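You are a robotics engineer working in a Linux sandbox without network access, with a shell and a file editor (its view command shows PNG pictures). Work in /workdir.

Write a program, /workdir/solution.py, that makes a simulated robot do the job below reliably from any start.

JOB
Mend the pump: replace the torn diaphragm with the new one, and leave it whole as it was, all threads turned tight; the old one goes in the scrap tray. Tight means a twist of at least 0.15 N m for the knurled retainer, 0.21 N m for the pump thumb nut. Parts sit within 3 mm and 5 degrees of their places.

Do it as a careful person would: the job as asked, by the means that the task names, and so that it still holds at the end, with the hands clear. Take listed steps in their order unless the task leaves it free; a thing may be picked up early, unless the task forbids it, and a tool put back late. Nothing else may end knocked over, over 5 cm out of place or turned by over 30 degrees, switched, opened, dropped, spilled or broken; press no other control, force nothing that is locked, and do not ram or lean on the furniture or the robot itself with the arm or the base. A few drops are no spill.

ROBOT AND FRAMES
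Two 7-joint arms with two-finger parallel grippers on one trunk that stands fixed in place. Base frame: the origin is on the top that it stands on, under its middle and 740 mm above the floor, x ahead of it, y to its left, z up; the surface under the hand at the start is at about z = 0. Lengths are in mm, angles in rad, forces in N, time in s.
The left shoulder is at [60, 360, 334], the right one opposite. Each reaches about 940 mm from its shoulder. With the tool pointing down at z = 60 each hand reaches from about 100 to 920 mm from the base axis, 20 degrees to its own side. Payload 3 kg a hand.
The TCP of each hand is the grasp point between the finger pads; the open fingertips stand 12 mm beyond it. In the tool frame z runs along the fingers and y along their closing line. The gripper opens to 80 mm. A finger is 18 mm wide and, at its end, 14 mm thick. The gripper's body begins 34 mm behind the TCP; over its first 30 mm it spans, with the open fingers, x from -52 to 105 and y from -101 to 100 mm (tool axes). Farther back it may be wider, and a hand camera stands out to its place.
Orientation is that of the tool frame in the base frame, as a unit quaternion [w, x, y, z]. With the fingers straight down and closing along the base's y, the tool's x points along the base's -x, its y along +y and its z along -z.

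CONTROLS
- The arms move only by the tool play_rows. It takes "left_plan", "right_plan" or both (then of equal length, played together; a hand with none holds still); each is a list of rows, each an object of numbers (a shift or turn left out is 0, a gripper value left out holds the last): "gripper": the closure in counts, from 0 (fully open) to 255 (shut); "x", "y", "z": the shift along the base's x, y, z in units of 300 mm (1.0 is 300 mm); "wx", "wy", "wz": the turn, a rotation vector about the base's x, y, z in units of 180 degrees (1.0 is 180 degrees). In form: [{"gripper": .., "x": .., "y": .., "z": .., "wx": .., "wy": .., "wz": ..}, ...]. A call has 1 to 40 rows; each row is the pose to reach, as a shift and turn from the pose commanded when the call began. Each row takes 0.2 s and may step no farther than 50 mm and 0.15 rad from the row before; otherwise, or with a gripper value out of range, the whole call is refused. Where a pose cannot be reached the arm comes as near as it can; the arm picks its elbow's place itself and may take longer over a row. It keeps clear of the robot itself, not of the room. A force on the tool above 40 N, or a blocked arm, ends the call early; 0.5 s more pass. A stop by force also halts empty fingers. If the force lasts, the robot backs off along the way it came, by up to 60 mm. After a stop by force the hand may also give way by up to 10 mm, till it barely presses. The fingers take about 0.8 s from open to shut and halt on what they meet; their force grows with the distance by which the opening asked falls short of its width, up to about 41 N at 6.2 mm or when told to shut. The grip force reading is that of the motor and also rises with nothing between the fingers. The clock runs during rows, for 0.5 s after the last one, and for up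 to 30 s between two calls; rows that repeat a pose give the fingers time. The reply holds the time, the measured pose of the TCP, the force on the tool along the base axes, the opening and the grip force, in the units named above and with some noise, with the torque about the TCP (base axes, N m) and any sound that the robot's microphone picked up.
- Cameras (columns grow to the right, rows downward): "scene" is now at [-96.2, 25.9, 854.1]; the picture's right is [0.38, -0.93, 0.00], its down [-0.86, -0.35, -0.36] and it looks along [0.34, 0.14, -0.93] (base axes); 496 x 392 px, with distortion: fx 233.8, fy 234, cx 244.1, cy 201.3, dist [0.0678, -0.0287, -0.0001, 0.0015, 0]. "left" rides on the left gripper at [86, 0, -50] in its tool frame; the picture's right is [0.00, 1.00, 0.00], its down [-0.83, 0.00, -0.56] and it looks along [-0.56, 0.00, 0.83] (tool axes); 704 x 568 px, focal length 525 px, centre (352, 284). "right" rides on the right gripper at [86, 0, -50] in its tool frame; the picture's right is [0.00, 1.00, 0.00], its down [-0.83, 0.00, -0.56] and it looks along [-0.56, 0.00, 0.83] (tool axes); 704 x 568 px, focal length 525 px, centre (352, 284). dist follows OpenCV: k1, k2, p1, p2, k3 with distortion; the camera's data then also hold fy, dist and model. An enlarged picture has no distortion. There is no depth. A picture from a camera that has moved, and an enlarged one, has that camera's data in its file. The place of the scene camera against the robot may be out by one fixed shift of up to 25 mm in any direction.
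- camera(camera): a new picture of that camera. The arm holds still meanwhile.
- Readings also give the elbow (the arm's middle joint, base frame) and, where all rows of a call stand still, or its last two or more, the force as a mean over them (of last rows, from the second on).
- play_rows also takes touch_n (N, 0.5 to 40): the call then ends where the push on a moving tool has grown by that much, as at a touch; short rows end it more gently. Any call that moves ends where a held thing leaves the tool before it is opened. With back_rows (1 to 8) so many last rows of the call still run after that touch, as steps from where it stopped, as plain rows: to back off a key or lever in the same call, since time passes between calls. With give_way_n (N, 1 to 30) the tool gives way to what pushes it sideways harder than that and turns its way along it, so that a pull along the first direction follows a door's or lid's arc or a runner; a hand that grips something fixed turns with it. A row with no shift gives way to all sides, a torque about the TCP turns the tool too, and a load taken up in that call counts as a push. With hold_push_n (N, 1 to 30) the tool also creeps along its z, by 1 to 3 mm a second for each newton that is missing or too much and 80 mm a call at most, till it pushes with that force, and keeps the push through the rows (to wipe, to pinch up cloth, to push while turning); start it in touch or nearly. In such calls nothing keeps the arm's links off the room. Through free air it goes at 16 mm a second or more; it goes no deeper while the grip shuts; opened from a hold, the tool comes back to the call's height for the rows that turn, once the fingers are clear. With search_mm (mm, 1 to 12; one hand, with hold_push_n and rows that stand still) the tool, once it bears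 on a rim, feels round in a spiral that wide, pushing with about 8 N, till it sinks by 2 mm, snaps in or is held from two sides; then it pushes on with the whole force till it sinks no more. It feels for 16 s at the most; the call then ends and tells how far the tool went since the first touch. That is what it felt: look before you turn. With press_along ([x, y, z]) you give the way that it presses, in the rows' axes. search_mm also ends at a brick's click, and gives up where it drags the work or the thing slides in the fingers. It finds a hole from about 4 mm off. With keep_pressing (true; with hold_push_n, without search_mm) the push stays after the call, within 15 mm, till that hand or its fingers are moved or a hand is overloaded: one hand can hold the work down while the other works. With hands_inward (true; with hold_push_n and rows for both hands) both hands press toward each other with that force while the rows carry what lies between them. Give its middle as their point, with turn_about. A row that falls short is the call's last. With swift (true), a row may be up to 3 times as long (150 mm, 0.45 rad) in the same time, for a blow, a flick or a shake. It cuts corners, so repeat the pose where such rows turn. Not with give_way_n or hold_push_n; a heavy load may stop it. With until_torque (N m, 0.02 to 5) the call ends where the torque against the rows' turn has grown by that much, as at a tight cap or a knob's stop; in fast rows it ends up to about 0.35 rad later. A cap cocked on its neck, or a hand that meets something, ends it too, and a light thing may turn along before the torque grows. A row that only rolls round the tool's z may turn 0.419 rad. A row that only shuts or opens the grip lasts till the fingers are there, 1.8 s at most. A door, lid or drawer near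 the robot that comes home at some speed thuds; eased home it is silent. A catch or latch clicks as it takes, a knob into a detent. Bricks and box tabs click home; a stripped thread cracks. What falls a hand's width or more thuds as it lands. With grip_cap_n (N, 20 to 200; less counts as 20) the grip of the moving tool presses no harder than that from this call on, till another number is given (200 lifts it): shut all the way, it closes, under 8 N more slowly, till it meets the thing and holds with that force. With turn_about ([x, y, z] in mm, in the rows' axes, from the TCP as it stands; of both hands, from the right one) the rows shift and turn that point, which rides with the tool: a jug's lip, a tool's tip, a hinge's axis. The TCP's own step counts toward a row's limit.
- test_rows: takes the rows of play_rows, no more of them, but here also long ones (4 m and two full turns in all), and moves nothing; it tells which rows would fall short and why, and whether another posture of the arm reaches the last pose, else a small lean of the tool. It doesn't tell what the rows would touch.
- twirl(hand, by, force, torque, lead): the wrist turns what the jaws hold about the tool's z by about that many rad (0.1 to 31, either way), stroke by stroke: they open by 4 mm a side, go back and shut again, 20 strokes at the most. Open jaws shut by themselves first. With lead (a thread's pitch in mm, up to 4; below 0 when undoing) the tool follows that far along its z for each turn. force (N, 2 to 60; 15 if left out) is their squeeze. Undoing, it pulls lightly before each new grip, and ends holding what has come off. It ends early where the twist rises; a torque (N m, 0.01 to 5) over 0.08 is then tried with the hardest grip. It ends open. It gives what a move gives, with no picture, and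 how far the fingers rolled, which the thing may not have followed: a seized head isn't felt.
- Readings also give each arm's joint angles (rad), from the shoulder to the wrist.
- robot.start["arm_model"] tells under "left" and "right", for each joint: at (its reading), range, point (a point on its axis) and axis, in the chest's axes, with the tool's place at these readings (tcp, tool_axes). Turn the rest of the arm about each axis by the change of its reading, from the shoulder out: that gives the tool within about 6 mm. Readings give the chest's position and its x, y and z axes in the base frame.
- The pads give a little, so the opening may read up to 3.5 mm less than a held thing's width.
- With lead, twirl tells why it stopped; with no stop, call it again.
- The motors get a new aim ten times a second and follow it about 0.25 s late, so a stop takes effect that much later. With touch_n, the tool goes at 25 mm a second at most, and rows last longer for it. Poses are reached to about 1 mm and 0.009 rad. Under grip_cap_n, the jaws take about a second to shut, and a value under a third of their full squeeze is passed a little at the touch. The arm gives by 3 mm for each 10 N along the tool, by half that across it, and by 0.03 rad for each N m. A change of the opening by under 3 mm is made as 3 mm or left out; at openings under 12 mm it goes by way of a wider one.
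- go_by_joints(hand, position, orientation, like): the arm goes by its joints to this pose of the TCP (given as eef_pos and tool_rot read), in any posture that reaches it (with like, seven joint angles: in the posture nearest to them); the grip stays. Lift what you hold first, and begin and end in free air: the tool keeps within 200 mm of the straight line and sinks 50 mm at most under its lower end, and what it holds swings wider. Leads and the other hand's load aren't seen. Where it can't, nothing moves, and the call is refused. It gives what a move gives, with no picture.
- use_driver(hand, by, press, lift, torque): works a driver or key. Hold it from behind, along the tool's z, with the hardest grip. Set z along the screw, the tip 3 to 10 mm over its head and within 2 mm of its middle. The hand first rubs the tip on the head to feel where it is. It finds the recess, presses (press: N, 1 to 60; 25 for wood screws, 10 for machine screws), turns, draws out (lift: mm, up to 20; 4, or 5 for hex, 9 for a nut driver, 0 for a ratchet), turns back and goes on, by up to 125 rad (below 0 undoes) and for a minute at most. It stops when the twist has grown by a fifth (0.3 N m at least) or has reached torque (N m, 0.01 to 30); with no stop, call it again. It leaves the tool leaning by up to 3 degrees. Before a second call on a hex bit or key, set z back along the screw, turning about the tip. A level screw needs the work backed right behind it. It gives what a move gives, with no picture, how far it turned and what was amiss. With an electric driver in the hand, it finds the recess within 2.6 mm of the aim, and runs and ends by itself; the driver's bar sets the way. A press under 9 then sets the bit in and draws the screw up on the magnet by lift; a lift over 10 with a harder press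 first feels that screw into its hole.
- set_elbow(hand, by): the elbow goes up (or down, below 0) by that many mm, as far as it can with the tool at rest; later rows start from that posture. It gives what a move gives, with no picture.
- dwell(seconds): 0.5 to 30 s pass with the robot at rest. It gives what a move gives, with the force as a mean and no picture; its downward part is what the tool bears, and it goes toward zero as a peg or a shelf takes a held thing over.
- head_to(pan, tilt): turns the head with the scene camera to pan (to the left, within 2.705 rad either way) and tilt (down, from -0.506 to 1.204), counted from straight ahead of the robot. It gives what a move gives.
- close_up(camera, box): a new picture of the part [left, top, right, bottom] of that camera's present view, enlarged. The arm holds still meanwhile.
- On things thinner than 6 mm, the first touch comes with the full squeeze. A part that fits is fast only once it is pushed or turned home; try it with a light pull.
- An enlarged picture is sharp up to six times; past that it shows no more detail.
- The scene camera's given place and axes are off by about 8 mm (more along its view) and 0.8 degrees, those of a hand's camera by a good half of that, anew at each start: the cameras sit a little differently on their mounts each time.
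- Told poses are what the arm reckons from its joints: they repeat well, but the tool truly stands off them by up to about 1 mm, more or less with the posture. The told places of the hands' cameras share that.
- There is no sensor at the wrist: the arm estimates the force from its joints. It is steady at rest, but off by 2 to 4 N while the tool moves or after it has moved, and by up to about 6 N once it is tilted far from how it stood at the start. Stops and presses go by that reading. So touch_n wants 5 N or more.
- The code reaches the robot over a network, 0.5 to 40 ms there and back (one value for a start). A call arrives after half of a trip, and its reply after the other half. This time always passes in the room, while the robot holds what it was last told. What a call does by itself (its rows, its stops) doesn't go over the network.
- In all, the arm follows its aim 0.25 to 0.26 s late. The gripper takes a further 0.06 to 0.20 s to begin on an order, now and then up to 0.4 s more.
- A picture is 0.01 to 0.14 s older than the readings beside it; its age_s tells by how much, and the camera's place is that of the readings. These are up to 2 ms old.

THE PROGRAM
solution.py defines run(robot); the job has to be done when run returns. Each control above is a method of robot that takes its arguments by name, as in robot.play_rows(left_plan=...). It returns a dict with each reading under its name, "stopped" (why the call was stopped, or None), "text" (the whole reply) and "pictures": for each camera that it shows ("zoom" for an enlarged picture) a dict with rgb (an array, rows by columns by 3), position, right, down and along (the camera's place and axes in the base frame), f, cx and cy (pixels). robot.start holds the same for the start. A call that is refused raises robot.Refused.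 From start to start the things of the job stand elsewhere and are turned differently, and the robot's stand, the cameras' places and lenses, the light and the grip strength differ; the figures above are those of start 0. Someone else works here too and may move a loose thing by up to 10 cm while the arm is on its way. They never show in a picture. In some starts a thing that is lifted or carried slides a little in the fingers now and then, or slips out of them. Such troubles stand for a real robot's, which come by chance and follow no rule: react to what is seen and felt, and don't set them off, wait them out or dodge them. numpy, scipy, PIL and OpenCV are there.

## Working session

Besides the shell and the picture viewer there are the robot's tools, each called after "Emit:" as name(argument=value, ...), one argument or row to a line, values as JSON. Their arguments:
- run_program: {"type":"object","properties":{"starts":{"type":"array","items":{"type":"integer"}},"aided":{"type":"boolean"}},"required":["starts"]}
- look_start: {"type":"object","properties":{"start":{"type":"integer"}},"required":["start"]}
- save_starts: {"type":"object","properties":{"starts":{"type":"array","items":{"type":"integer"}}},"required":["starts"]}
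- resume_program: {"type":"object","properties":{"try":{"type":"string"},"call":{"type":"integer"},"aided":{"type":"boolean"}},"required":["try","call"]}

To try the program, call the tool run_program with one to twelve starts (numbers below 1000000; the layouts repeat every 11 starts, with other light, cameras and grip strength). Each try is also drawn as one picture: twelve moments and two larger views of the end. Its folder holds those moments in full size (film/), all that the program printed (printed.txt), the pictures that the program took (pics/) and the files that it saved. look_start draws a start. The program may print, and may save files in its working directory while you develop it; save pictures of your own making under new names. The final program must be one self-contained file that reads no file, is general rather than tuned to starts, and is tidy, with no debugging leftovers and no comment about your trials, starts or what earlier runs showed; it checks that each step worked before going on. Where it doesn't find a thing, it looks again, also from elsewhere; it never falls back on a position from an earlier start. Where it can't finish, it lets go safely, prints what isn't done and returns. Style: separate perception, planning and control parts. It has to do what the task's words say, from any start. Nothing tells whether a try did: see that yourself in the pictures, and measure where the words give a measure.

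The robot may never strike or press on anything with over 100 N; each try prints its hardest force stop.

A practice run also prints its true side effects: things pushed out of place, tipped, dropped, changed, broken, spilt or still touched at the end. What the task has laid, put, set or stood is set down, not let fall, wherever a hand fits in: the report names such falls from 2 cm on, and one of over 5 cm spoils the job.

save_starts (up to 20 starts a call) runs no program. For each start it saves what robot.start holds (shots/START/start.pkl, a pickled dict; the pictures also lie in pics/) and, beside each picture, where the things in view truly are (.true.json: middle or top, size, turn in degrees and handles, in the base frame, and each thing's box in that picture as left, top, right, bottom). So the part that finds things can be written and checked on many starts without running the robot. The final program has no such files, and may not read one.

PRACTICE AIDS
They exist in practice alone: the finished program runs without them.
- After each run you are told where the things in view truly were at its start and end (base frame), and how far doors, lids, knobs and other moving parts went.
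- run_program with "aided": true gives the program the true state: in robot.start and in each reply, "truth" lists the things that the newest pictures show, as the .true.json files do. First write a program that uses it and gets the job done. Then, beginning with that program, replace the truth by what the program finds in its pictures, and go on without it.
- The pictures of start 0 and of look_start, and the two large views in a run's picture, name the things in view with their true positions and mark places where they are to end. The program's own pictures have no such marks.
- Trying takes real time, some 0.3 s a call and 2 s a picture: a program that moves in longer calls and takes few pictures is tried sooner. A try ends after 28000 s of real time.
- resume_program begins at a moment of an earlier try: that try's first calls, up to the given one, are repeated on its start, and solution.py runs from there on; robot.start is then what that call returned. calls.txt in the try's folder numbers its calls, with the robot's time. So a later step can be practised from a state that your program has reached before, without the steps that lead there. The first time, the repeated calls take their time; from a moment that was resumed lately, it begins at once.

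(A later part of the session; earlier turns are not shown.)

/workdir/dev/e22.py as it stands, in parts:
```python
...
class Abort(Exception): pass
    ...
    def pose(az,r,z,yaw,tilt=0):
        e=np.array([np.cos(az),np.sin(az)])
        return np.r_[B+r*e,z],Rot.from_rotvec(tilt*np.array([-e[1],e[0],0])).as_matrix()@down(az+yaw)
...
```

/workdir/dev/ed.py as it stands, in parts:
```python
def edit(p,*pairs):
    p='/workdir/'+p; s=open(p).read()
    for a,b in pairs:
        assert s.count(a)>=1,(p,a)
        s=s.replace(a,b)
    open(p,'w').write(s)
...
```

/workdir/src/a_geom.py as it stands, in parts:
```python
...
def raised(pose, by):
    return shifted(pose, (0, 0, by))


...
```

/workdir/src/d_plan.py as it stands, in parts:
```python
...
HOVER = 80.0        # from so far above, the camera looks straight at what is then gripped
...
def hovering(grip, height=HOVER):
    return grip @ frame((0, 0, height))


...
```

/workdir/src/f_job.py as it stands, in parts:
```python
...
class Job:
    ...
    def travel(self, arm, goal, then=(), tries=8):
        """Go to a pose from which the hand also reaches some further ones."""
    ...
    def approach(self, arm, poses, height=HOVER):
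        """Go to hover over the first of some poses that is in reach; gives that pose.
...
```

```bash
cd /workdir && cat src/e_control.py
```

```text
# --------------------------------------------------------------------------------------------
# Control
# --------------------------------------------------------------------------------------------

class Arm:
    """An arm with its hand and camera.

    `pose` is the hand's pose as measured, `aim` as commanded; `hold` is the pose of the `held`
    part in the hand's frame.
    """
    TOOL = frame(rotation=(np.pi, 0, 0))
    SQUEEZE = 8.0
    MIDDLE_ROLL = -0.785
    PLAIN = np.array([0.6, -0.1, 0, 2.0, 0, 1.24, MIDDLE_ROLL])
    STRETCHED = np.array([-0.9, -0.25, 0, 2.77, 0, 0.62, 0])
    FOLDED = np.array([-1.45, 0.2, 0.7, 2.63, 2.72, -0.38, 0.5])

    def __init__(self, robot, side):
        self.robot, self.side, self.base = robot, side, BASES[side]
        self.model, self.chest = robot.start["arm_model"][side], robot.start["chest position"]
        self.eye = Eye()
        self.held = self.hold = None
        self.sign = 1 if side == "right" else -1
        self.folding, self.opening_asked = 0.0, 80.0
        self._read(robot.start)
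        self.aim = self.pose

    def _read(self, reply):
        tool = Rotation.from_quat(np.roll(reply[f"{self.side}_tool_rot"], -1))
        self.pose = frame(reply[f"{self.side}_eef_pos"], tool.as_rotvec()) @ self.TOOL
        self.opening = reply[f"{self.side}_opening"]
        self.twist = reply[f"{self.side}_torque"][2]
        _, _, self.swivel, _, self.wring, _, self.roll = reply[f"{self.side}_joint angles"]

    def _order(self, control, **arguments):
        """Call a control that moves the arm; gives why it ended early, or None."""
        try:
            reply = control(**arguments)
        except self.robot.Refused as refusal:
            raise Unreachable(f"the robot refused: {refusal}") from refusal
        self._read(reply)
        return reply["stopped"] or ("out of reach" if "out of reach" in reply["text"] else None)

    def _rows(self, steps):
        rows, row, turn = [], {}, np.zeros(3)
        for step in steps:
            if np.isscalar(step):
                self.opening_asked = step
                row = dict(row, gripper=float(np.clip(255 * (1 - step / 80), 0, 255)))
            else:
                shift, turn = step[:3, 3] - self.aim[:3, 3], turn_between(self.aim, step, near=turn)
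                row = dict(zip(("x", "y", "z", "wx", "wy", "wz"),
                               np.r_[shift / 300, turn / np.pi].tolist()))
            rows.append(row)
        return {f"{self.side}_plan": rows}

    def _check_hold(self):
        if self.held and self.opening < self.opening_asked + self.SQUEEZE / 2:
            part, self.held = self.held, None
            part.pose = level(place_of(self.pose), 0, yaw_of(self.pose @ self.hold))
            raise Trouble(f"the {part.name} slipped out of the fingers")

    def look(self):
        picture = self.robot.camera(camera=self.side)["pictures"][self.side]
        return View(picture, self.eye, self.pose, self.opening)

    def play(self, steps, **options):
        """Play steps, each a pose or an opening; tells whether a stop asked for ended them."""
        end = ([self.aim] + [step for step in steps if not np.isscalar(step)])[-1]
        stop = self._order(self.robot.play_rows, **self._rows(steps), **options)
        if stop:
            end = at_height(end, self.pose[2, 3]) if "row's line" in stop else self.pose
        self.aim = end
        self._check_hold()
        if stop and "asked" not in stop:
            raise Trouble(f"the {self.side} arm did not get there: {stop}")
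        return bool(stop)

    def path_through(self, poses, step=45.0, turn_step=0.14):
        """Small steps from the aim on through some poses, turning the way that the wrist can."""
        path, start, spare = [], self.aim, self.sign * (self.roll - self.MIDDLE_ROLL)
        for end in poses:
            spare += wrapped(bearing(place_of(end) - self.base) - bearing(place_of(start) - self.base))
            turn = wrapped(yaw_of(end) - yaw_of(start), spare)
            spare -= turn
            shift, lean = end[:3, 3] - start[:3, 3], lean_of(start)
            tip = lean_of(end) - lean
            stride = step if end[2, 3] > TRAVEL - 1 else min(step, 20.0)
            count = int(np.ceil(max(np.linalg.norm(shift) / stride, 1e-6,
                                    (abs(turn) + np.linalg.norm(tip)) / turn_step)))
            path += [turned(frame(start[:3, 3] + k * shift, lean + k * tip), yaw_of(start) + k * turn)
                     for k in np.arange(1, count + 1) / count]
            start = end
        return path

    def reaches(self, poses):
        rows = self._rows(self.path_through(poses, 120.0, 0.6))
        try:
            return "every row is in reach" in self.robot.test_rows(**rows)["text"]
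        except self.robot.Refused:
            return False

    def move(self, poses, step=45.0):
        path = self.path_through(poses, step) + [poses[-1]]
        for first in range(0, len(path), 21):
            self.play(path[first:first + 21])

    def settle(self):
        """In free air, take a share of what is between aim and pose for an error of the aim."""
        self.aim = shifted(self.aim, 0.25 * (self.pose[:3, 3] - self.aim[:3, 3]))

    def _yields(self, by):
        """Push down or pull up lightly; tells whether the hand went along."""
        start = self.pose[2, 3]
        self.play([at_height(self.aim, start + by)])
        return (self.pose[2, 3] - start) / by > 0.5

    def pulls_free(self):
        return self._yields(3.0)

    def lower(self, goal, touch=7.0):
        """Go down gently, as far as to a pose at the most; tells whether something bears the hand."""
        while self.aim[2, 3] > goal[2, 3] + 0.01:
            if self.play(self.path_through([goal], 2.0)[:40], touch_n=touch) and not self._yields(-2.0):
                return True
        return self.pose[2, 3] - self.aim[2, 3] > 1.5

    def rub(self, radius):
        """Move in a small circle, so that a part that bears on a pin's tip finds its way on."""
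        centre = self.aim
        self.play([shifted(centre, (x, y, 0)) for x, y in circle(radius, corners=8)]
                  + [shifted(centre, (radius, 0, 0)), centre])

    def descend(self, grip, gently=30.0, spare=1.5):
        """Bring the open fingers round a thing, feeling the last part of the way.

        They may end `spare` mm short.
        """
        self.move([hovering(grip, gently)])
        if self.lower(grip, touch=9.0):
            if self.pose[2, 3] > grip[2, 3] + spare:
                raise Trouble("the fingers met something on their way down")
            self.play([at_height(self.aim, self.pose[2, 3] + 0.5)])

    def expect_width(self, least, most=None):
        if not least - 2.5 < self.opening < (most or least) + 2.5:
            raise Trouble(f"the fingers shut to {self.opening:.0f} mm, not {least:.0f} mm")

    def grasp(self, least, most=None):
        self.play([least - self.SQUEEZE])
        self.expect_width(least, most)

    def is_square_to(self, part):
        return abs(self.pose[:3, 1] @ part.pose[:3, 2]) < 0.1

    def take(self, part):
        """Note that the fingers hold a part; they have drawn it to the middle between them."""
        hold = inverse(self.pose) @ part.pose
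        if self.is_square_to(part):
            lean = pitch_of(hold) if tilt_of(hold) > 0.04 else 0.0
            backward = part.period > np.pi and hold[0, 0] < 0
            hold = turned(frame(hold[:3, 3] * (1, 0, 1), (0, lean, 0)), np.pi * backward)
        self.held, self.hold = part, hold

    def release(self, opening):
        self.held = None
        self.play([at_height(self.aim, self.pose[2, 3]), opening])

    def raise_elbow(self, by):
        self._order(self.robot.set_elbow, hand=self.side, by=by)

    def pose_at(self, joints):
        """The hand's pose at some joint angles."""
        model, pose = self.model, frame(self.chest)
        for point, axis, angle in zip(model["point"], model["axis"], joints - model["at"]):
            pose = pose @ frame(point, np.multiply(axis, angle)) @ frame(np.negative(point))
        axes = Rotation.from_matrix(np.transpose(model["tool_axes"]))
        return pose @ frame(model["tcp"], axes.as_rotvec()) @ self.TOOL

    def take_posture(self, joints):
        tool = self.pose_at(joints) @ self.TOOL
        turn = np.roll(Rotation.from_matrix(tool[:3, :3]).as_quat(), 1)
        stop = self._order(self.robot.go_by_joints, hand=self.side, like=joints.tolist(),
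                           position=tool[:3, 3].tolist(), orientation=turn.tolist())
        self.aim = self.pose
        self._check_hold()
        if stop:
            raise Trouble(f"the {self.side} arm did not change its posture: {stop}")

    def straighten(self):
        """Bring back an elbow that has wandered to one side."""
        if not self.held and 0.35 < abs(self.swivel) < 1.5:
            self.raise_elbow(150)

    def unwind(self):
        """Get out of a contorted posture, high over the table."""
        if abs(self.swivel) > 1.6 or abs(self.wring) > 1.9:
            joints = self.PLAIN * (self.sign, 1, 1, 1, 1, 1, 1)
            plain = self.pose_at(joints)
            up = at_height(self.aim, plain[2, 3])
            way = next(filter(self.reaches, ([up, plain], [up], [at_height(up, OVERHEAD - 20)])), None)
            if way:
                self.move(way)
                with suppress(Unreachable):
                    self.take_posture(joints)

    def fold(self, shares):
        """Go by shares of the way to a posture with the wrist turned over, for things close by."""
        for self.folding in shares:
            self.take_posture(self.STRETCHED + self.folding * (self.FOLDED - self.STRETCHED))


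class Spanner:
    """Turns a part on its thread, stroke by stroke, with the hand of an arm."""

    def __init__(self, arm, part, seat):
        self.arm, self.part, self.thread, self.seat = arm, part, part.thread, seat

    def _grip(self, turn):
        """The hand's pose on the part as it now stands, turned from where doing up begins."""
        rise = self.thread.pitch * np.clip(self.thread.length - self.thread.turns, 0, self.thread.length)
        height = max(self.part.lowest, self.seat[2, 3] + rise + self.part.grip)
        return at_height(turned(self.seat, turn), height)

    def _roll(self, start, by, lead=True):
        count = int(np.ceil(abs(by) / 0.38 + 1e-6))
        rise = lead * self.thread.pitch / (2 * np.pi)
        return [raised(turned(start, turn), rise * turn) for turn in by * np.arange(1, count + 1) / count]

    def _reach_round(self, grip):
        """Steps that let go of the part and bring the open fingers to another grip."""
        arm = self.arm
        turn = wrapped(yaw_of(grip) - yaw_of(arm.aim))
        start = turned(grip, -turn)
        return ([at_height(arm.aim, arm.pose[2, 3]), self.part.width + 10, start]
                + self._roll(start, turn, lead=False) + [grip])

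    def _follow(self, stroke):
        """Correct the seat by how the arm has given way in a stroke; the pump may creep."""
        x, y, _ = carry(inverse(self.arm.aim), self.arm.pose[:3, 3])
        error = self.arm.aim[:3, :2] @ ((x - y * np.sin(stroke)) / (1 - np.cos(stroke)), y)
        self.seat = shifted(self.seat, 0.4 * error)

    def _stroke(self, start, by, **limit):
        """Take a new grip and turn the part."""
        arm, grip = self.arm, self._grip(start)
        steps = self._reach_round(grip) + [self.part.width - arm.SQUEEZE]
        if limit:
            arm.play(steps)
            steps = []
        if not arm.play(steps + self._roll(grip, by), **limit):
            self._follow(by)
        arm.expect_width(self.part.width)
        self.thread.turns = float(np.clip(self.thread.turns - by / (2 * np.pi), 0, self.thread.length))

    def undo(self):
        """Unscrew the part; the hand ends holding it, just off the thread."""
        thread = self.thread
        for _ in range(int((thread.turns + 4) * 2 * np.pi / thread.sweep)):
            self._stroke(-thread.sweep, thread.sweep)
            if thread.turns < 1.2 and self.arm.pulls_free():
                thread.turns = 0.0
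                return
        raise Trouble(f"the {self.part.name} does not come off")

    def start(self, entry):
        """Set the held part on the tip of its thread and turn it; tells whether it has taken."""
        arm, thread = self.arm, self.thread
        arm.move([raised(entry, 12)])
        if not arm.lower(raised(entry, -7)):
            raise Trouble(f"the {self.part.name} did not meet its thread")
        arm.rub(1.3)
        arm.lower(raised(entry, -7))
        arm.play(self._roll(arm.aim, -thread.sweep))
        if arm.pulls_free():
            arm.move([raised(arm.aim, 9)])
            return False
        thread.turns = thread.sweep / (2 * np.pi)
        return True

    def do_up(self):
        """Screw the part down till it has stood more than the twist asked in four strokes running.

        The twist is read as what falls away when the fingers open.
        """
        arm, thread, twists = self.arm, self.thread, [0.0] * 4
        while thread.turns < thread.length - 1:
            self._stroke(0, -thread.sweep)
        for _ in range(30):
            self._stroke(0.75 - thread.sweep / 2, -1.5, until_torque=0.6)
            loaded = arm.twist
            arm.play([self.part.width + 10])
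            twists = twists[1:] + [loaded - arm.twist]
            if np.mean(twists) >= thread.torque + 0.02 and min(twists) > thread.torque / 3:
                return
        raise Trouble(f"the {self.part.name} does not get tight")


def slip_on(arm, entry):
    """Lower the held part over the tips of its pins; tells whether it went."""
    arm.move([raised(entry, 12)])
    if arm.lower(raised(entry, -4)):
        arm.rub(1.0)
        if arm.lower(raised(entry, -4)):
            arm.move([raised(entry, 14)])
            return False
    return True


def wheel_pump(arm, pump, moves):
    """Lift the pump's end by the motor, which the fingers hold, and move it like a barrow."""
    path = wheeling_path(pump.pose, moves)
    hands = [raised(pose @ Pump.MOTOR_GRIP, 12) for pose in path]
    try:
        arm.move(hands[:1], 4.0)
        arm.move(hands[1:])
        arm.expect_width(Pump.MOTOR_WIDTH)
    finally:
        arm.move([at_height(arm.aim, Pump.MOTOR_GRIP[2, 3])], 4.0)
        arm.release(80)
        pump.pose = at_height(arm.aim @ inverse(Pump.MOTOR_GRIP), 0)
```

```bash
cd /workdir && cat src/f_job.py
```

```text
# --------------------------------------------------------------------------------------------
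# The job
#
# The pump stands too near the left arm's base for a hand to work on it, so the right hand wheels
# it out first and puts it back at the end.  Only the left hand reaches the spares board.
# --------------------------------------------------------------------------------------------

def persist(action, recovery=None, attempts=8):
    """Do something; after trouble, set things right and do it again."""
    for attempt in range(attempts):
        try:
            if attempt and recovery:
                recovery()
            return action()
        except Trouble as trouble:
            print(f"Trouble: {trouble}.")
    raise Lost("that went wrong too often")


class Job:
    RESTS = {"left": level((330, 610), 380, -2.54), "right": level((400, -430), 330, np.pi)}
    SURVEYS = [level((470, -130), 400, np.pi), looking_at((300, -120), 490), looking_at((250, 170), 490)]
    PUMP_AREA, TRAY_AREA = level((180, 220), 0, -1.57), level((160, -110))
    BOARD_AREA, BOARD_LOOKOUT = level((200, 490), SPARE_HEIGHT), level((330, 610), 330, 0.79)
    BOARD_LEVELS = (SPARE_HEIGHT, BOARD_TOP, 0)
    HUB, CROSSING = (225, 45), level((400, 250), 340, np.pi)
    HAND_OVER_ROOM, TUMBLING_ROOM = ring(48, 4, 25), ring(75, 4, 25)

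    def __init__(self, robot):
        self.left, self.right = Arm(robot, "left"), Arm(robot, "right")
        self.nuts = [make_nut(x) for x in (STUD_X, -STUD_X)]
        self.covers = self.nuts + make_plates() + [make_retainer()]
        self.torn = make_diaphragm("torn diaphragm", BROWN, self.nuts[0])
        self.spare = make_diaphragm("new diaphragm", GREY, self.nuts[0])
        self.pump, self.tray = Pump(self.covers + [self.torn]), make_tray()
        self.floor = Floor()
        self.lying, self.obstacles, self.surveys, self.tried = [], [], [], []
        self.home = self.home_view = None
        self.wheeled = False

    def steps(self):
        """What there is to do, in order."""
        def moving(verb, part, deliver):
            return f"{verb} the {part.name}", partial(self.transfer, self.right, part, deliver)

        return ([("bring the pump within reach", self.bring_out)]
                + [moving("take off", part, self.park) for part in self.covers]
                + [moving("scrap", self.torn, self.scrap), ("fetch the new diaphragm", self.fetch)]
                + [moving("fit", part, self.fit) for part in [self.spare] + self.covers[::-1]]
                + [(f"check the twist of the {nut.name}", partial(self.retighten, nut))
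                   for nut in self.nuts[::-1]]
                + [("put the pump back in its place", self.bring_home)])

    # Getting about and looking

    def things(self, besides=None):
        """What is known to stand on the table, without the parts at a given pose."""
        return [self.pump, self.tray] + self.obstacles + [
            part for part in self.lying
            if besides is None or distance(place_of(part.pose), place_of(besides)) > 15]

    def travel(self, arm, goal, then=(), tries=8):
        """Go to a pose from which the hand also reaches some further ones."""
        arm.unwind()
        arm.straighten()
        for route in plan_routes(self.floor, arm.path_through, arm.aim, goal)[:tries]:
            if arm.reaches(route + list(then)):
                arm.move(route)
                arm.straighten()
                return arm.settle()
        raise Unreachable(f"the {arm.side} arm has no way to {np.round(goal[:3, 3])}")

    def approach(self, arm, poses, height=HOVER):
        """Go to hover over the first of some poses that is in reach; gives that pose.

        Poses like those tried since a hand last took or laid something come last.
        """
        def tried(pose):
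            return any(distance(pose[:3, 3], other[:3, 3]) < 10 and angle_between(pose, other) < 0.2
                       for other in self.tried)

        for pose in sorted(poses, key=tried)[:24]:
            self.tried.append(pose)
            with suppress(Unreachable):
                self.travel(arm, hovering(pose, height), [pose, raised(pose, 2 * HOVER)][:1 + (height == HOVER)],
                            tries=8 if len(poses) == 1 else 3)
                return pose
        raise Trouble(f"the {arm.side} arm does not reach {np.round(poses[0][:3, 3])}")

    def view_from(self, arm, pose):
        self.travel(arm, pose)
        return arm.look()

    def views_from(self, arm, poses):
        for pose in poses:
            with suppress(Unreachable):
                yield self.view_from(arm, pose)

    def find(self, arm, thing, guesses, radius, views=(), finder=seek):
        """Find a thing in some views, else in new ones; gives the view that shows it."""
        for view in chain(views, self.views_from(arm, plan_lookouts(self.floor, place_of(guesses[0])))):
            sighting = best_of(finder(view, thing, guess, radius) for guess in guesses)
            if sighting:
                thing.pose = sighting.pose
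                return view
        raise Lost(f"the {thing.name} is nowhere to be seen")

    def expect(self, view, thing, radius=12.0, heights=()):
        """Renew the pose of a thing that should be about where it was."""
        guesses = [at_height(thing.pose, z) for z in heights] or [thing.pose]
        sighting = best_of(seek_near(view, thing, guess, radius) for guess in guesses)
        if not sighting:
            raise Trouble(f"the {thing.name} is not as expected")
        thing.pose = sighting.pose

    def measure(self, arm, thing, views):
        """Learn from several views just where a thing is, and how the camera sits."""
        mount, error, pose = arm.eye.mount, arm.eye.error, thing.pose
        for _ in range(2):
            sightings = list(filter(None, (seek_near(view, thing, pose, 25) for view in views)))
            pose = calibrate(sightings, thing, pose[2, 3]) if sightings else pose
        if sum(bool(confirm(view, thing, pose)) for view in views) < 3:
            arm.eye.mount, arm.eye.error = mount, error
            raise Trouble(f"the views of the {thing.name} do not agree")
        thing.pose = pose

    def withdraw(self, arm):
        """Bring a hand up into free air; it keeps a part that it carries."""
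        if not arm.held and arm.opening < 60:
            arm.release(arm.opening + PLAY + arm.SQUEEZE)
        if arm.folding:
            arm.move([at_height(arm.aim, max(arm.aim[2, 3], 45))], 5.0)
            if arm.folding == 1:
                arm.move([arm.pose_at(arm.FOLDED)], 35.0)
            arm.fold([share for share in (0.8, 0.6, 0.4, 0.2) if share < arm.folding] + [0.0])
        elif arm.aim[2, 3] < TRAVEL:
            arm.move([at_height(arm.aim, TRAVEL)], 15.0)

    def rest(self, arm):
        self.withdraw(arm)
        if arm is self.left and arm.aim[1, 3] < self.CROSSING[1, 3]:
            self.travel(arm, self.CROSSING)
        self.travel(arm, self.RESTS[arm.side])

    # Moving the pump

    def map_floor(self):
        self.floor = Floor()
        self.floor.note(self.surveys, [(self.pump.shape, self.home), (self.tray.shape, self.tray.pose)])

    def survey(self):
        arm = self.right
        self.surveys = [self.view_from(arm, pose) for pose in self.SURVEYS]
        arm.eye.learn_table(self.surveys)
        view = self.find(arm, self.pump, [self.PUMP_AREA], 160, self.surveys[:0:-1], first_sight)
        if not self.wheeled:
            self.home, self.home_view = self.pump.pose, view
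        self.find(arm, self.tray, [self.TRAY_AREA], 120, self.surveys[1:])
        self.map_floor()

    def wheel(self, moves):
        arm, grip = self.right, self.pump.pose @ Pump.MOTOR_GRIP
        hub, over = level(self.HUB, TRAVEL, yaw_of(grip)), at_height(grip, TRAVEL - 10)
        self.travel(arm, hub)
        for _ in range(3):
            if arm.reaches([over, grip]):
                break
            arm.raise_elbow(-60)
        arm.play([80.0])
        arm.move([over])
        arm.descend(grip, 48)
        arm.grasp(Pump.MOTOR_WIDTH)
        self.wheeled = True
        wheel_pump(arm, self.pump, moves)
        arm.move([at_height(arm.aim, TRAVEL - 10), turned(hub, yaw_of(arm.aim) - yaw_of(hub))])

    def bring_out(self):
        def attempt():
            self.survey()
            moves = plan_way_out(self.floor, self.tray, self.pump.pose)
            if moves:
                self.wheel(moves)
            above = at_height(self.pump.pose, 230)
            self.measure(self.right, self.pump,
                         [self.view_from(self.right, turned(above, turn)) for turn in (1.2, 0, -1.2)])

        persist(partial(self.rest, self.left))
        persist(attempt, partial(self.withdraw, self.right))
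        home = seek_near(self.home_view, self.pump, self.home, 20)
        tray = seek_near(self.surveys[1], self.tray, self.tray.pose, 20)
        self.home = home.pose if home else self.home
        self.tray.pose = tray.pose if tray else self.tray.pose
        self.map_floor()
        self.home_view, self.surveys = None, []

    def bring_home(self):
        def attempt():
            for tolerance in tolerances:
                self.find(arm, pump, [pump.pose], 120, [self.view_from(arm, self.SURVEYS[-1])])
                error = inverse(self.home) @ pump.pose
                if max(np.linalg.norm(place_of(error)), 60 * abs(yaw_of(error))) < tolerance:
                    return
                self.wheel(plan_way_back(pump.pose, self.home))
            raise Trouble("the pump is not back in its place")

        arm, pump, tolerances = self.right, self.pump, iter((2, 2.5, 5, 12, 20, 30))
        persist(attempt, partial(self.withdraw, arm))

    # Moving parts

    def transfer(self, arm, part, deliver):
        def attempt():
            if part in self.pump.parts:
                self.take_off(part)
            elif part is self.torn and self.tray.holds(part.middle):
                return
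            elif arm is self.left and distance(place_of(part.pose), arm.base) < 330:
                self.pick_up_close(arm, part)
            else:
                self.pick_up(arm, part)
            deliver(arm, part)

        persist(attempt, partial(self.recover, arm, part), attempts=16)

    def recover(self, arm, part):
        """End with empty fingers, knowing where the part, the pump and the tray are."""
        self.withdraw(arm)
        held = arm.held
        if held:
            self.park(arm, part)
        if arm is self.right:
            self.review_pump(part)
            if part is self.torn:
                self.find(arm, self.tray, [self.tray.pose], 120)
        if not held and part not in self.pump.parts:
            self.locate(arm, part)

    def review_pump(self, part):
        """Find the pump anew, unless something hides it, and see whether a part is on it."""
        arm, pump = self.right, self.pump
        view = self.view_from(arm, hovering(grip_on_pump(pump, part)))
        others = pump.without(part)
        pumps = [Pump(others), Pump(others + [part])]
        sighting = best_of(seek_near(view, each, pump.pose) for each in pumps)
        if not sighting:
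            lookout = self.view_from(arm, self.SURVEYS[-1])
            sighting = best_of(seek(lookout, each, pump.pose, 130) for each in pumps)
        if sighting:
            shift, pump.pose = distance(place_of(sighting.pose), place_of(pump.pose)), sighting.pose
            if shift > 15:
                raise Trouble("the pump has been moved")
        if on_pump(view, pump, part, seated=False):
            self.forget(part)
            pump.assemble(others + [part])
        elif part in pump.parts:
            part.pose = at_height(pump.seat_of(part), 0)
            pump.assemble(others)

    def forget(self, part):
        self.lying = [other for other in self.lying if other is not part]

    def suspects(self, arm, part):
        """Places at which a part may lie that has gone astray, the likeliest first."""
        def allowed(points):
            weights = np.interp(self.floor.gaps(points), (-25, -5), (0.15, 1.0))
            for place in places:
                weights[np.linalg.norm(points[..., :2] - place, axis=-1) < 30] = 0
            return weights

        last, places = level(place_of(part.pose), 0, yaw_of(part.pose)), []
        nooks = [*carry(self.pump.pose, Pump.NOOKS)[:, :2], *(place_of(each.pose) for each in self.lying + [part])]
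        nooks.sort(key=partial(distance, place_of(last)))
        for view in self.views_from(arm, plan_lookouts(self.floor, place_of(last))):
            for thing in [self.pump] + self.lying:
                view.cover(thing.shape, thing.pose)
            hint = hints(view, part, last, 330, allowed)[0]
            for place in [place_of(hint.pose)] * int(hint.support > 0.1) + nooks[:3]:
                if all(distance(place, other) > 20 for other in places):
                    places.append(place)
                    yield place
            del nooks[:3]

    def search(self, arm, part):
        """Look closely at one place after the other for a part; gives the views that show it."""
        things, best, showing = self.things(), Sighting(None, 0.5, []), None
        for place in self.suspects(arm, part):
            point = np.r_[place, heights_over(things, place, 0).max() + 12]
            views = list(islice(self.views_from(arm, plan_close_looks(self.floor, self.pump, arm.base, point)), 3))
            sighting = seek_fallen(views, part, place, things) if len(views) > 1 else best
            if sighting.support > best.support:
                best, showing = sighting, views
            if best.support > 0.6:
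                break
        if not showing:
            raise Lost(f"the {part.name} is nowhere to be seen")
        part.pose = best.pose
        return showing

    def locate(self, arm, part):
        """Find a part that has fallen or been moved, and the room round it."""
        self.forget(part)
        if arm is self.left and part.pose[1, 3] > self.CROSSING[1, 3]:
            views = [self.find(arm, part, [at_height(part.pose, z) for z in self.BOARD_LEVELS], 200)]
        else:
            views = self.search(arm, part)
        part.astray = True
        self.lying.append(part)
        self.floor.note(views, [(thing.shape, thing.pose) for thing in self.things()])

    def take_off(self, part):
        arm, pump = self.right, self.pump
        self.approach(arm, [grip_on_pump(pump, part)])
        arm.play([part.width + PLAY])
        view = arm.look()
        self.expect(view, pump)
        if not on_pump(view, pump, part, seated=False):
            raise Trouble(f"the {part.name} is not on the pump")
        arm.descend(grip_on_pump(pump, part))
        part.pose = pump.seat_of(part)
        if part.thread:
            Spanner(arm, part, part.pose).undo()
            part.pose = raised(arm.pose, -part.grip)
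        else:
            arm.grasp(part.width)
        arm.take(part)
        pump.assemble(pump.without(part))
        self.withdraw(arm)

    def pick_up(self, arm, part):
        grip = self.approach(arm, plan_grips(self.floor, self.things(part.pose), arm.base, part))
        arm.play([part.width + PLAY])
        if not part.astray:
            grip = inverse(part.pose) @ grip
            self.expect(arm.look(), part)
            grip = part.pose @ grip
        self.lift(arm, part, grip, HOVER if part.astray else 30)

    def pick_up_close(self, arm, part):
        entry = arm.pose_at(arm.STRETCHED)
        arm.play([80.0])
        self.travel(arm, entry)
        arm.fold((0.5, 1.0))
        views = [arm.look()]
        for pose in plan_close_grip(arm.base, part)[0]:
            arm.move([pose])
            views.append(arm.look())
        if arm.eye.error > 2:
            self.measure(arm, part, views)
        else:
            self.expect(views[-1], part, 30, self.BOARD_LEVELS)
        self.lift(arm, part, plan_close_grip(arm.base, part)[1], 18)

    def lift(self, arm, part, grip, gently):
        arm.descend(grip, gently, spare=5.0 if tilt_of(part.pose) < 0.1 else 2.0)
        if arm.is_square_to(part):
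            arm.grasp(part.width)
        else:
            arm.grasp(part.shape.top, part.width + 4)
        arm.take(part)
        self.forget(part)
        self.tried, part.astray = [], False
        self.withdraw(arm)

    def lay(self, arm, part, pose, resting):
        """Lower a part to where it rests at this height with the hand at this pose, and let go."""
        arm.move([raised(pose, 14)])
        arm.lower(raised(pose, -min(resting + 4, table_gap(pose, part.width + PLAY))))
        early = arm.pose[2, 3] - pose[2, 3]
        if early > 11:
            self.obstacles.append(Thing("something", part.shape, part.colour, 0, pose @ arm.hold))
            part.stand = None
            raise Trouble(f"something is in the way of the {part.name}")
        part.pose = level(place_of(arm.pose @ arm.hold), resting if early > -2.5 else 0,
                          yaw_of(arm.pose @ arm.hold))
        arm.release(part.width + PLAY)
        self.lying.append(part)
        self.tried = []

    def spot_for(self, part, askew):
        """Where to lay a part; one that is held askew needs room for the hand to lean."""
        if part.stand in self.lying and not askew and not part.stand.astray:
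            return raised(part.stand.pose, part.stand.shape.top)
        stand, things = self.spare.stand, self.things()
        if stand in self.lying:
            things.append(Thing("hand-over", self.HAND_OVER_ROOM, GREY, 0, stand.pose))
        room = self.TUMBLING_ROOM if askew else self.HAND_OVER_ROOM if part is stand else part.shape
        return plan_spot(self.floor, things, part, room)

    def park(self, arm, part):
        """Lay a part aside.  One that is held too far askew is set on its edge and left to tip."""
        spot = self.spot_for(part, tilt_of(arm.hold) > 0.35)
        if arm is self.left and arm.aim[1, 3] > self.CROSSING[1, 3]:
            self.travel(arm, self.CROSSING)
        pose = self.approach(arm, plan_layings(self.floor, self.things(spot), arm.base, part, spot, arm.hold))
        self.lay(arm, part, pose, spot[2, 3])
        arm.move([raised(arm.aim, 25), hovering(pose)])
        if tilt_of(pose @ arm.hold) > 0.15:
            raise Trouble(f"the {part.name} may not stand upright yet")
        self.expect(arm.look(), part)
        if arm is self.left:
            part.pose = turned(part.pose, yaw_of(spot) - yaw_of(part.pose))

    def scrap(self, arm, part):
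        things = [thing for thing in self.things() if thing is not self.tray]
        poses = plan_scrapping(self.floor, things, arm.base, self.tray, arm.hold)
        pose = inverse(self.tray.pose) @ self.approach(arm, poses, 2 * HOVER)
        lookout = arm.aim
        self.expect(arm.look(), self.tray)
        pose = self.tray.pose @ pose
        arm.move([raised(pose, 50), raised(pose, 14)])
        arm.lower(pose)
        part.pose = level(place_of(arm.pose @ arm.hold), TRAY_FLOOR)
        arm.release(part.width + PLAY)
        self.lying.append(part)
        arm.move([raised(pose, 50), lookout])
        view = arm.look()
        self.expect(view, self.tray)
        self.expect(view, part, 25)
        if not self.tray.holds(part.middle):
            raise Trouble(f"the {part.name} is not in the tray")

    def fetch(self):
        arm = self.left
        persist(partial(self.rest, self.right))
        view = persist(partial(self.view_from, arm, self.BOARD_LOOKOUT))
        arm.eye.learn_table([view])
        self.find(arm, self.spare, [self.BOARD_AREA], 150, [view], first_sight)
        self.transfer(arm, self.spare, self.park)
        persist(partial(self.rest, arm))

    # Putting the pump together

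    def fit(self, arm, part):
        pump, seat = self.pump, self.pump.seat_of(part)

        def entry(offset):
            return shifted(at_height(seat, part.pin), (*offset, 0)) @ inverse(arm.hold)

        for offset in np.vstack([(0, 0), circle(1.4, corners=6)[[0, 3, 1, 4, 2, 5]]]):
            if angle_between(np.eye(4), arm.hold) > 0.1 or abs(arm.hold[0, 3]) > 8:
                raise Trouble(f"the {part.name} is held askew")
            self.travel(arm, raised(entry(offset), 14))
            if part.period:
                self.see_hold(arm)
            if Spanner(arm, part, seat).start(entry(offset)) if part.thread else slip_on(arm, entry(offset)):
                break
        else:
            raise Trouble(f"the {part.name} does not go on")
        if part.thread:
            arm.held = None
            pump.assemble(pump.parts + [part])
            Spanner(arm, part, seat).do_up()
        else:
            self.push_home(arm, part, seat)
            pump.assemble(pump.parts + [part])
        self.inspect(part)

    def see_hold(self, arm):
        hold = in_hand(arm.look(), arm.held, arm.hold)
        if hold is None or tilt_of(hold) > 0.1:
            raise Trouble(f"the {arm.held.name} has shifted in the fingers")
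        arm.hold = hold

    def push_home(self, arm, part, seat):
        """Slide a part that is over its pins down to its seat, and let go."""
        arm.move([at_height(seat @ inverse(arm.hold), arm.aim[2, 3])])
        for _ in range(3):
            goal = (seat @ inverse(arm.hold))[2, 3]
            if not arm.lower(at_height(arm.aim, goal - 5), touch=12.0):
                raise Trouble(f"nothing bears the {part.name}")
            if part.period:
                self.see_hold(arm)
            short = (arm.pose @ arm.hold)[2, 3] - seat[2, 3]
            if short < (2.0 if part.period else 8.0):
                part.pose = seat
                return arm.release(part.width + PLAY)
            arm.rub(0.8)
        raise Trouble(f"the {part.name} sticks on its way down")

    def inspect(self, part):
        arm = self.right
        arm.move([raised(arm.aim, 30), hovering(grip_on_pump(self.pump, part))])
        view = arm.look()
        self.expect(view, self.pump)
        if not on_pump(view, self.pump, part, seated=True):
            raise Trouble(f"the {part.name} does not sit in its place")

    def retighten(self, nut):
        def attempt():
            self.withdraw(arm)
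            self.approach(arm, [grip_on_pump(pump, nut)])
            self.expect(arm.look(), pump)
            arm.descend(grip_on_pump(pump, nut))
            Spanner(arm, nut, pump.seat_of(nut)).do_up()
            self.inspect(nut)

        arm, pump = self.right, self.pump
        persist(attempt, partial(self.review_pump, nut), attempts=3)

    def finish(self):
        """Lay down what is still held, and bring both hands clear."""
        for arm in (self.left, self.right):
            with suppress(Trouble, Lost):
                self.withdraw(arm)
                if arm.held:
                    self.park(arm, arm.held)
            with suppress(Trouble, Lost):
                self.rest(arm)


def run(robot):
    job = Job(robot)
    steps = job.steps()
    for index, (_, step) in enumerate(steps):
        try:
            step()
        except Lost as reason:
            print(f"Giving up: {reason}.  Not done: {'; '.join(name for name, _ in steps[index:])}.")
            break
    else:
        print("The pump is mended.")
    job.finish()
```

```bash
cd /workdir && cat > /tmp/e1.py <<'EOF'
exec(open('dev/ed.py').read())
edit('src/f_job.py',
('''    def approach(self, arm, poses, height=HOVER):
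        """Go to hover over the first of some poses that is in reach; gives that pose.
''','''    def approach(self, arm, poses, height=HOVER, lift=2 * HOVER):
        """Go to hover over the first of some poses that the hand can reach and rise from; gives that pose.
'''),
('''                self.travel(arm, hovering(pose, height), [pose, raised(pose, 2 * HOVER)][:1 + (height == HOVER)],
                            tries=8 if len(poses) == 1 else 3)
''','''                self.travel(arm, hovering(pose, height), [pose, raised(pose, lift)], 8 if len(poses) == 1 else 3)
'''),
('''self.approach(arm, poses, 2 * HOVER)''','''self.approach(arm, poses, 2 * HOVER, 50)'''))
EOF
python3 /tmp/e1.py && python3 dev/build.py dev && timeout 500 python3 dev/mock.py 8 2>&1 | tail -5; cat dev/wrap.py | head -120; cat dev/ev.sh
```

```text
91536 bytes
fit the thumb nut                             t 922 calls 361 cpu 0.1 [233.  79. 226.]
check the twist of the thumb nut              t 951 calls 378 cpu 0.0 [222. 167. 226.]
check the twist of the thumb nut              t 980 calls 395 cpu 0.0 [233.  79. 226.]
put the pump back in its place                t 987 calls 397 cpu 0.0 [293. 170. 400.]
992.6000000000703 58


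# ---- development wrapper ----
import pickle as _pk, zlib as _z, base64 as _b, time as _time, traceback as _tb, builtins as _bi
_LOG=open('log.txt','w'); _T=[0.0]; _N=[0]; _TRUTH={}
def _log(*a): _LOG.write('%7.1f '%_T[0]+' '.join(map(str,a))+'\n'); _LOG.flush()
def print(*a): _log('PRINT',*a)
def _ps(p): return 'None' if p is None else '[%.1f %.1f %.1f] y%.1f t%.1f'%(*p[:3,3],np.degrees(yaw_of(p)),np.degrees(tilt_of(p)))
class _Robot:
    def __init__(s,r): s.r=r; s.start=r.start; s.Refused=r.Refused
    def __getattr__(s,name):
        f=getattr(s.r,name)
        def g(**k):
            _N[0]+=1
            try: r=f(**k)
            except s.Refused as e: _log('   REFUSED',name,str(e)[:300]); raise
            _T[0]=r.get('t',_T[0])
            if r.get('truth'):
                for n in {t['name'] for t in r['truth']}: _TRUTH[n]=[t for t in r['truth'] if t['name']==n]
            h=k.get('hand') or k.get('camera') or ('left' if 'left_plan' in k else 'right')
            if name=='camera': _log('   #%d camera'%_N[0],h)
            elif name=='test_rows':
                if 'every row' not in r['text']: _log('   #%d test'%_N[0],r['text'][:170].replace('\n',' '))
            else:
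                q=r[h+'_tool_rot']; P=frame(r[h+'_eef_pos'],Rotation.from_quat(np.roll(q,-1)).as_rotvec())@Arm.TOOL
                extra=[l[:160] for l in r['text'].split('\n') if not l.startswith(('left_','right_','chest','t:','head pan','stopped','stops so far')) and 'joints allow' not in l]
                _log('   #%d'%_N[0],name[:4],h[0],len(k.get(h+'_plan',[])),''.join(o[0] for o in k if o in('touch_n','until_torque')),_ps(P),'F',r[h+'_ft_force'],'Tz',r[h+'_torque'][2],'w',r[h+'_opening'],
                     (r['stopped'] or '')[:90],extra or '',r[h+'_joint angles'] if len(k.get(h+'_plan',[0]*99))>9 and not k.get('touch_n') and _JQ else '')
            return r
        return g
_JQ=True
_NAMES={'pump':'pump body','thumb nut':'pump thumb nut','retainer':'knurled retainer','scrap tray':'pump scrap'}
def _truth(thing):
    ts=_TRUTH.get(_NAMES.get(thing.name,thing.name),[]); out=[]
    for t in ts:
        c=np.array((t.get('centre') or t.get('top'))[:2],float); y=np.radians(t['yaw'])
        if thing.name=='pump': c-=45*heading(y)
        if thing.name=='pump head': c+=10*heading(y+np.pi/2)
        out.append((distance(c,place_of(thing.pose)),'TRUTH [%.1f %.1f %s] y%.0f t%s'%(*c,t.get('foot_top_z',[0])[0],t['yaw'],t.get('tilt'))))
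    return min(out)[1] if out else ''
def _wrap(cls,name,after=None):
    f=getattr(cls,name)
    def g(s,*a,**k):
        if not after: _log(name,*[x.name for x in a if hasattr(x,'name')])
        r=f(s,*a,**k)
        if after: after(s,a,r)
        return r
    setattr(cls,name,g)
for _n in('survey','wheel','recover','review_pump','locate','take_off','pick_up','pick_up_close','park','scrap','fit','push_home','inspect','retighten','finish'): _wrap(Job,_n)
for _n in('find','expect','measure'): _wrap(Job,_n,lambda s,a,r,n=_n:_log(' '+n,a[1].name,_ps(a[1].pose),_truth(a[1]),np.round(a[0].eye.mount[:3,3],1) if n!='expect' else ''))
_wrap(Job,'see_hold',lambda s,a,r:_log(' hold',_ps(a[0].hold),'->',_ps(a[0].pose@a[0].hold),_truth(a[0].held)))
_wrap(Arm,'take',lambda s,a,r:_log(' took',_ps(s.hold)))
for _n in('undo','start','do_up'): _wrap(Spanner,_n,lambda s,a,r,n=_n:_log(' '+n,r,'turns %.2f'%s.thread.turns))
_seek_near=seek_near
def seek_near(view,thing,guess,radius=12.0):
    s=_seek_near(view,thing,guess,radius); _log('   seek_near',thing.name,'None' if not s else _ps(s.pose)+' sup %.2f n %d'%(s.support,sum(m.expected for m in s.matches))); return s
_seek_fallen=seek_fallen
def seek_fallen(views,part,place,things):
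    s=_seek_fallen(views,part,place,things); _log(' FALLEN',part.name,len(views),np.round(place),_ps(s.pose),'mid',np.round(carry(s.pose,(0,0,part.shape.top/2)),1),'sup %.2f'%s.support,'tint %.2f'%np.mean([v.coloured(part.colour,carry(s.pose,part.shape.core)) for v in views]),[(t.get('centre'),t.get('yaw'),t.get('tilt')) for t in _TRUTH.get(_NAMES.get(part.name,part.name),[])]); return s
_hints=hints
def hints(view,thing,guess,radius,allowed=None):
    h=_hints(view,thing,guess,radius,allowed)
    if allowed: _log(' HINT',_ps(h[0].pose),'%.2f'%h[0].support)
    return h
class _Pickler(_pk.Pickler):
    def persistent_id(s,o):
        if isinstance(o,_Robot): return 'robot'
        if isinstance(o,type) and globals().get(o.__name__) is o: return o.__name__
def _save(job,i):
    import io; f=io.BytesIO(); m=job.floor.map; job.floor.map=np.clip(m,-120,120).round().astype(np.int8); _Pickler(f).dump(job); job.floor.map=m
    open('ck%02d_%d.bin'%(i,_N[0]),'wb').write(_z.compress(f.getvalue()))
def _load(robot,blob):
    import io
    class U(_pk.Unpickler):
        def persistent_load(s,p): return robot if p=='robot' else globals()[p]
    job=U(io.BytesIO(_z.decompress(_b.b64decode(blob)))).load(); job.floor.map=job.floor.map.astype(np.float32); return job
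def run(robot):
    robot=_Robot(robot)
    if _RESUME: job=_load(robot,_RESUME[2]); _N[0]=_RESUME[1]
    else: job=Job(robot)
    steps=job.steps()
    try:
        for i,(name,step) in enumerate(steps):
            if _RESUME and i<_RESUME[0] or i in _SKIP: continue
            if i>=_UNTIL: break
            _log('STEP',i,name,'cpu %.0f'%_time.process_time())
            if i: _save(job,i)
            step()
        else: print('The pump is mended.')
        _EXTRA(job)
    except Lost as e: print('Giving up at',i,name,e)
    except Exception: print(_tb.format_exc()); return
    if _UNTIL>50: job.finish()
    _log('END cpu %.0f'%_time.process_time())
def _EXTRA(job): pass
#!/bin/bash
# ev.sh RUN_startN [maxlines] : event view
grep "DROP\|FALLEN\|HINT\|PRINT\|took\|DONE\|LOST" /workdir/runs/$1/log.txt | sed -e 's/PRINT Trouble: /! /' -e 's/thumb nut/nut/g' -e 's/  */ /g' -e 's/, / /g' -e 's/\.0\b//g' -e 's/FALLEN \(.*\) \[[-0-9. ]*\] y/FALLEN \1 y/' -e 's/the right arm did not get there: stopped in row/row/' | cut -c1-${3:-150} | head -${2:-30}
```

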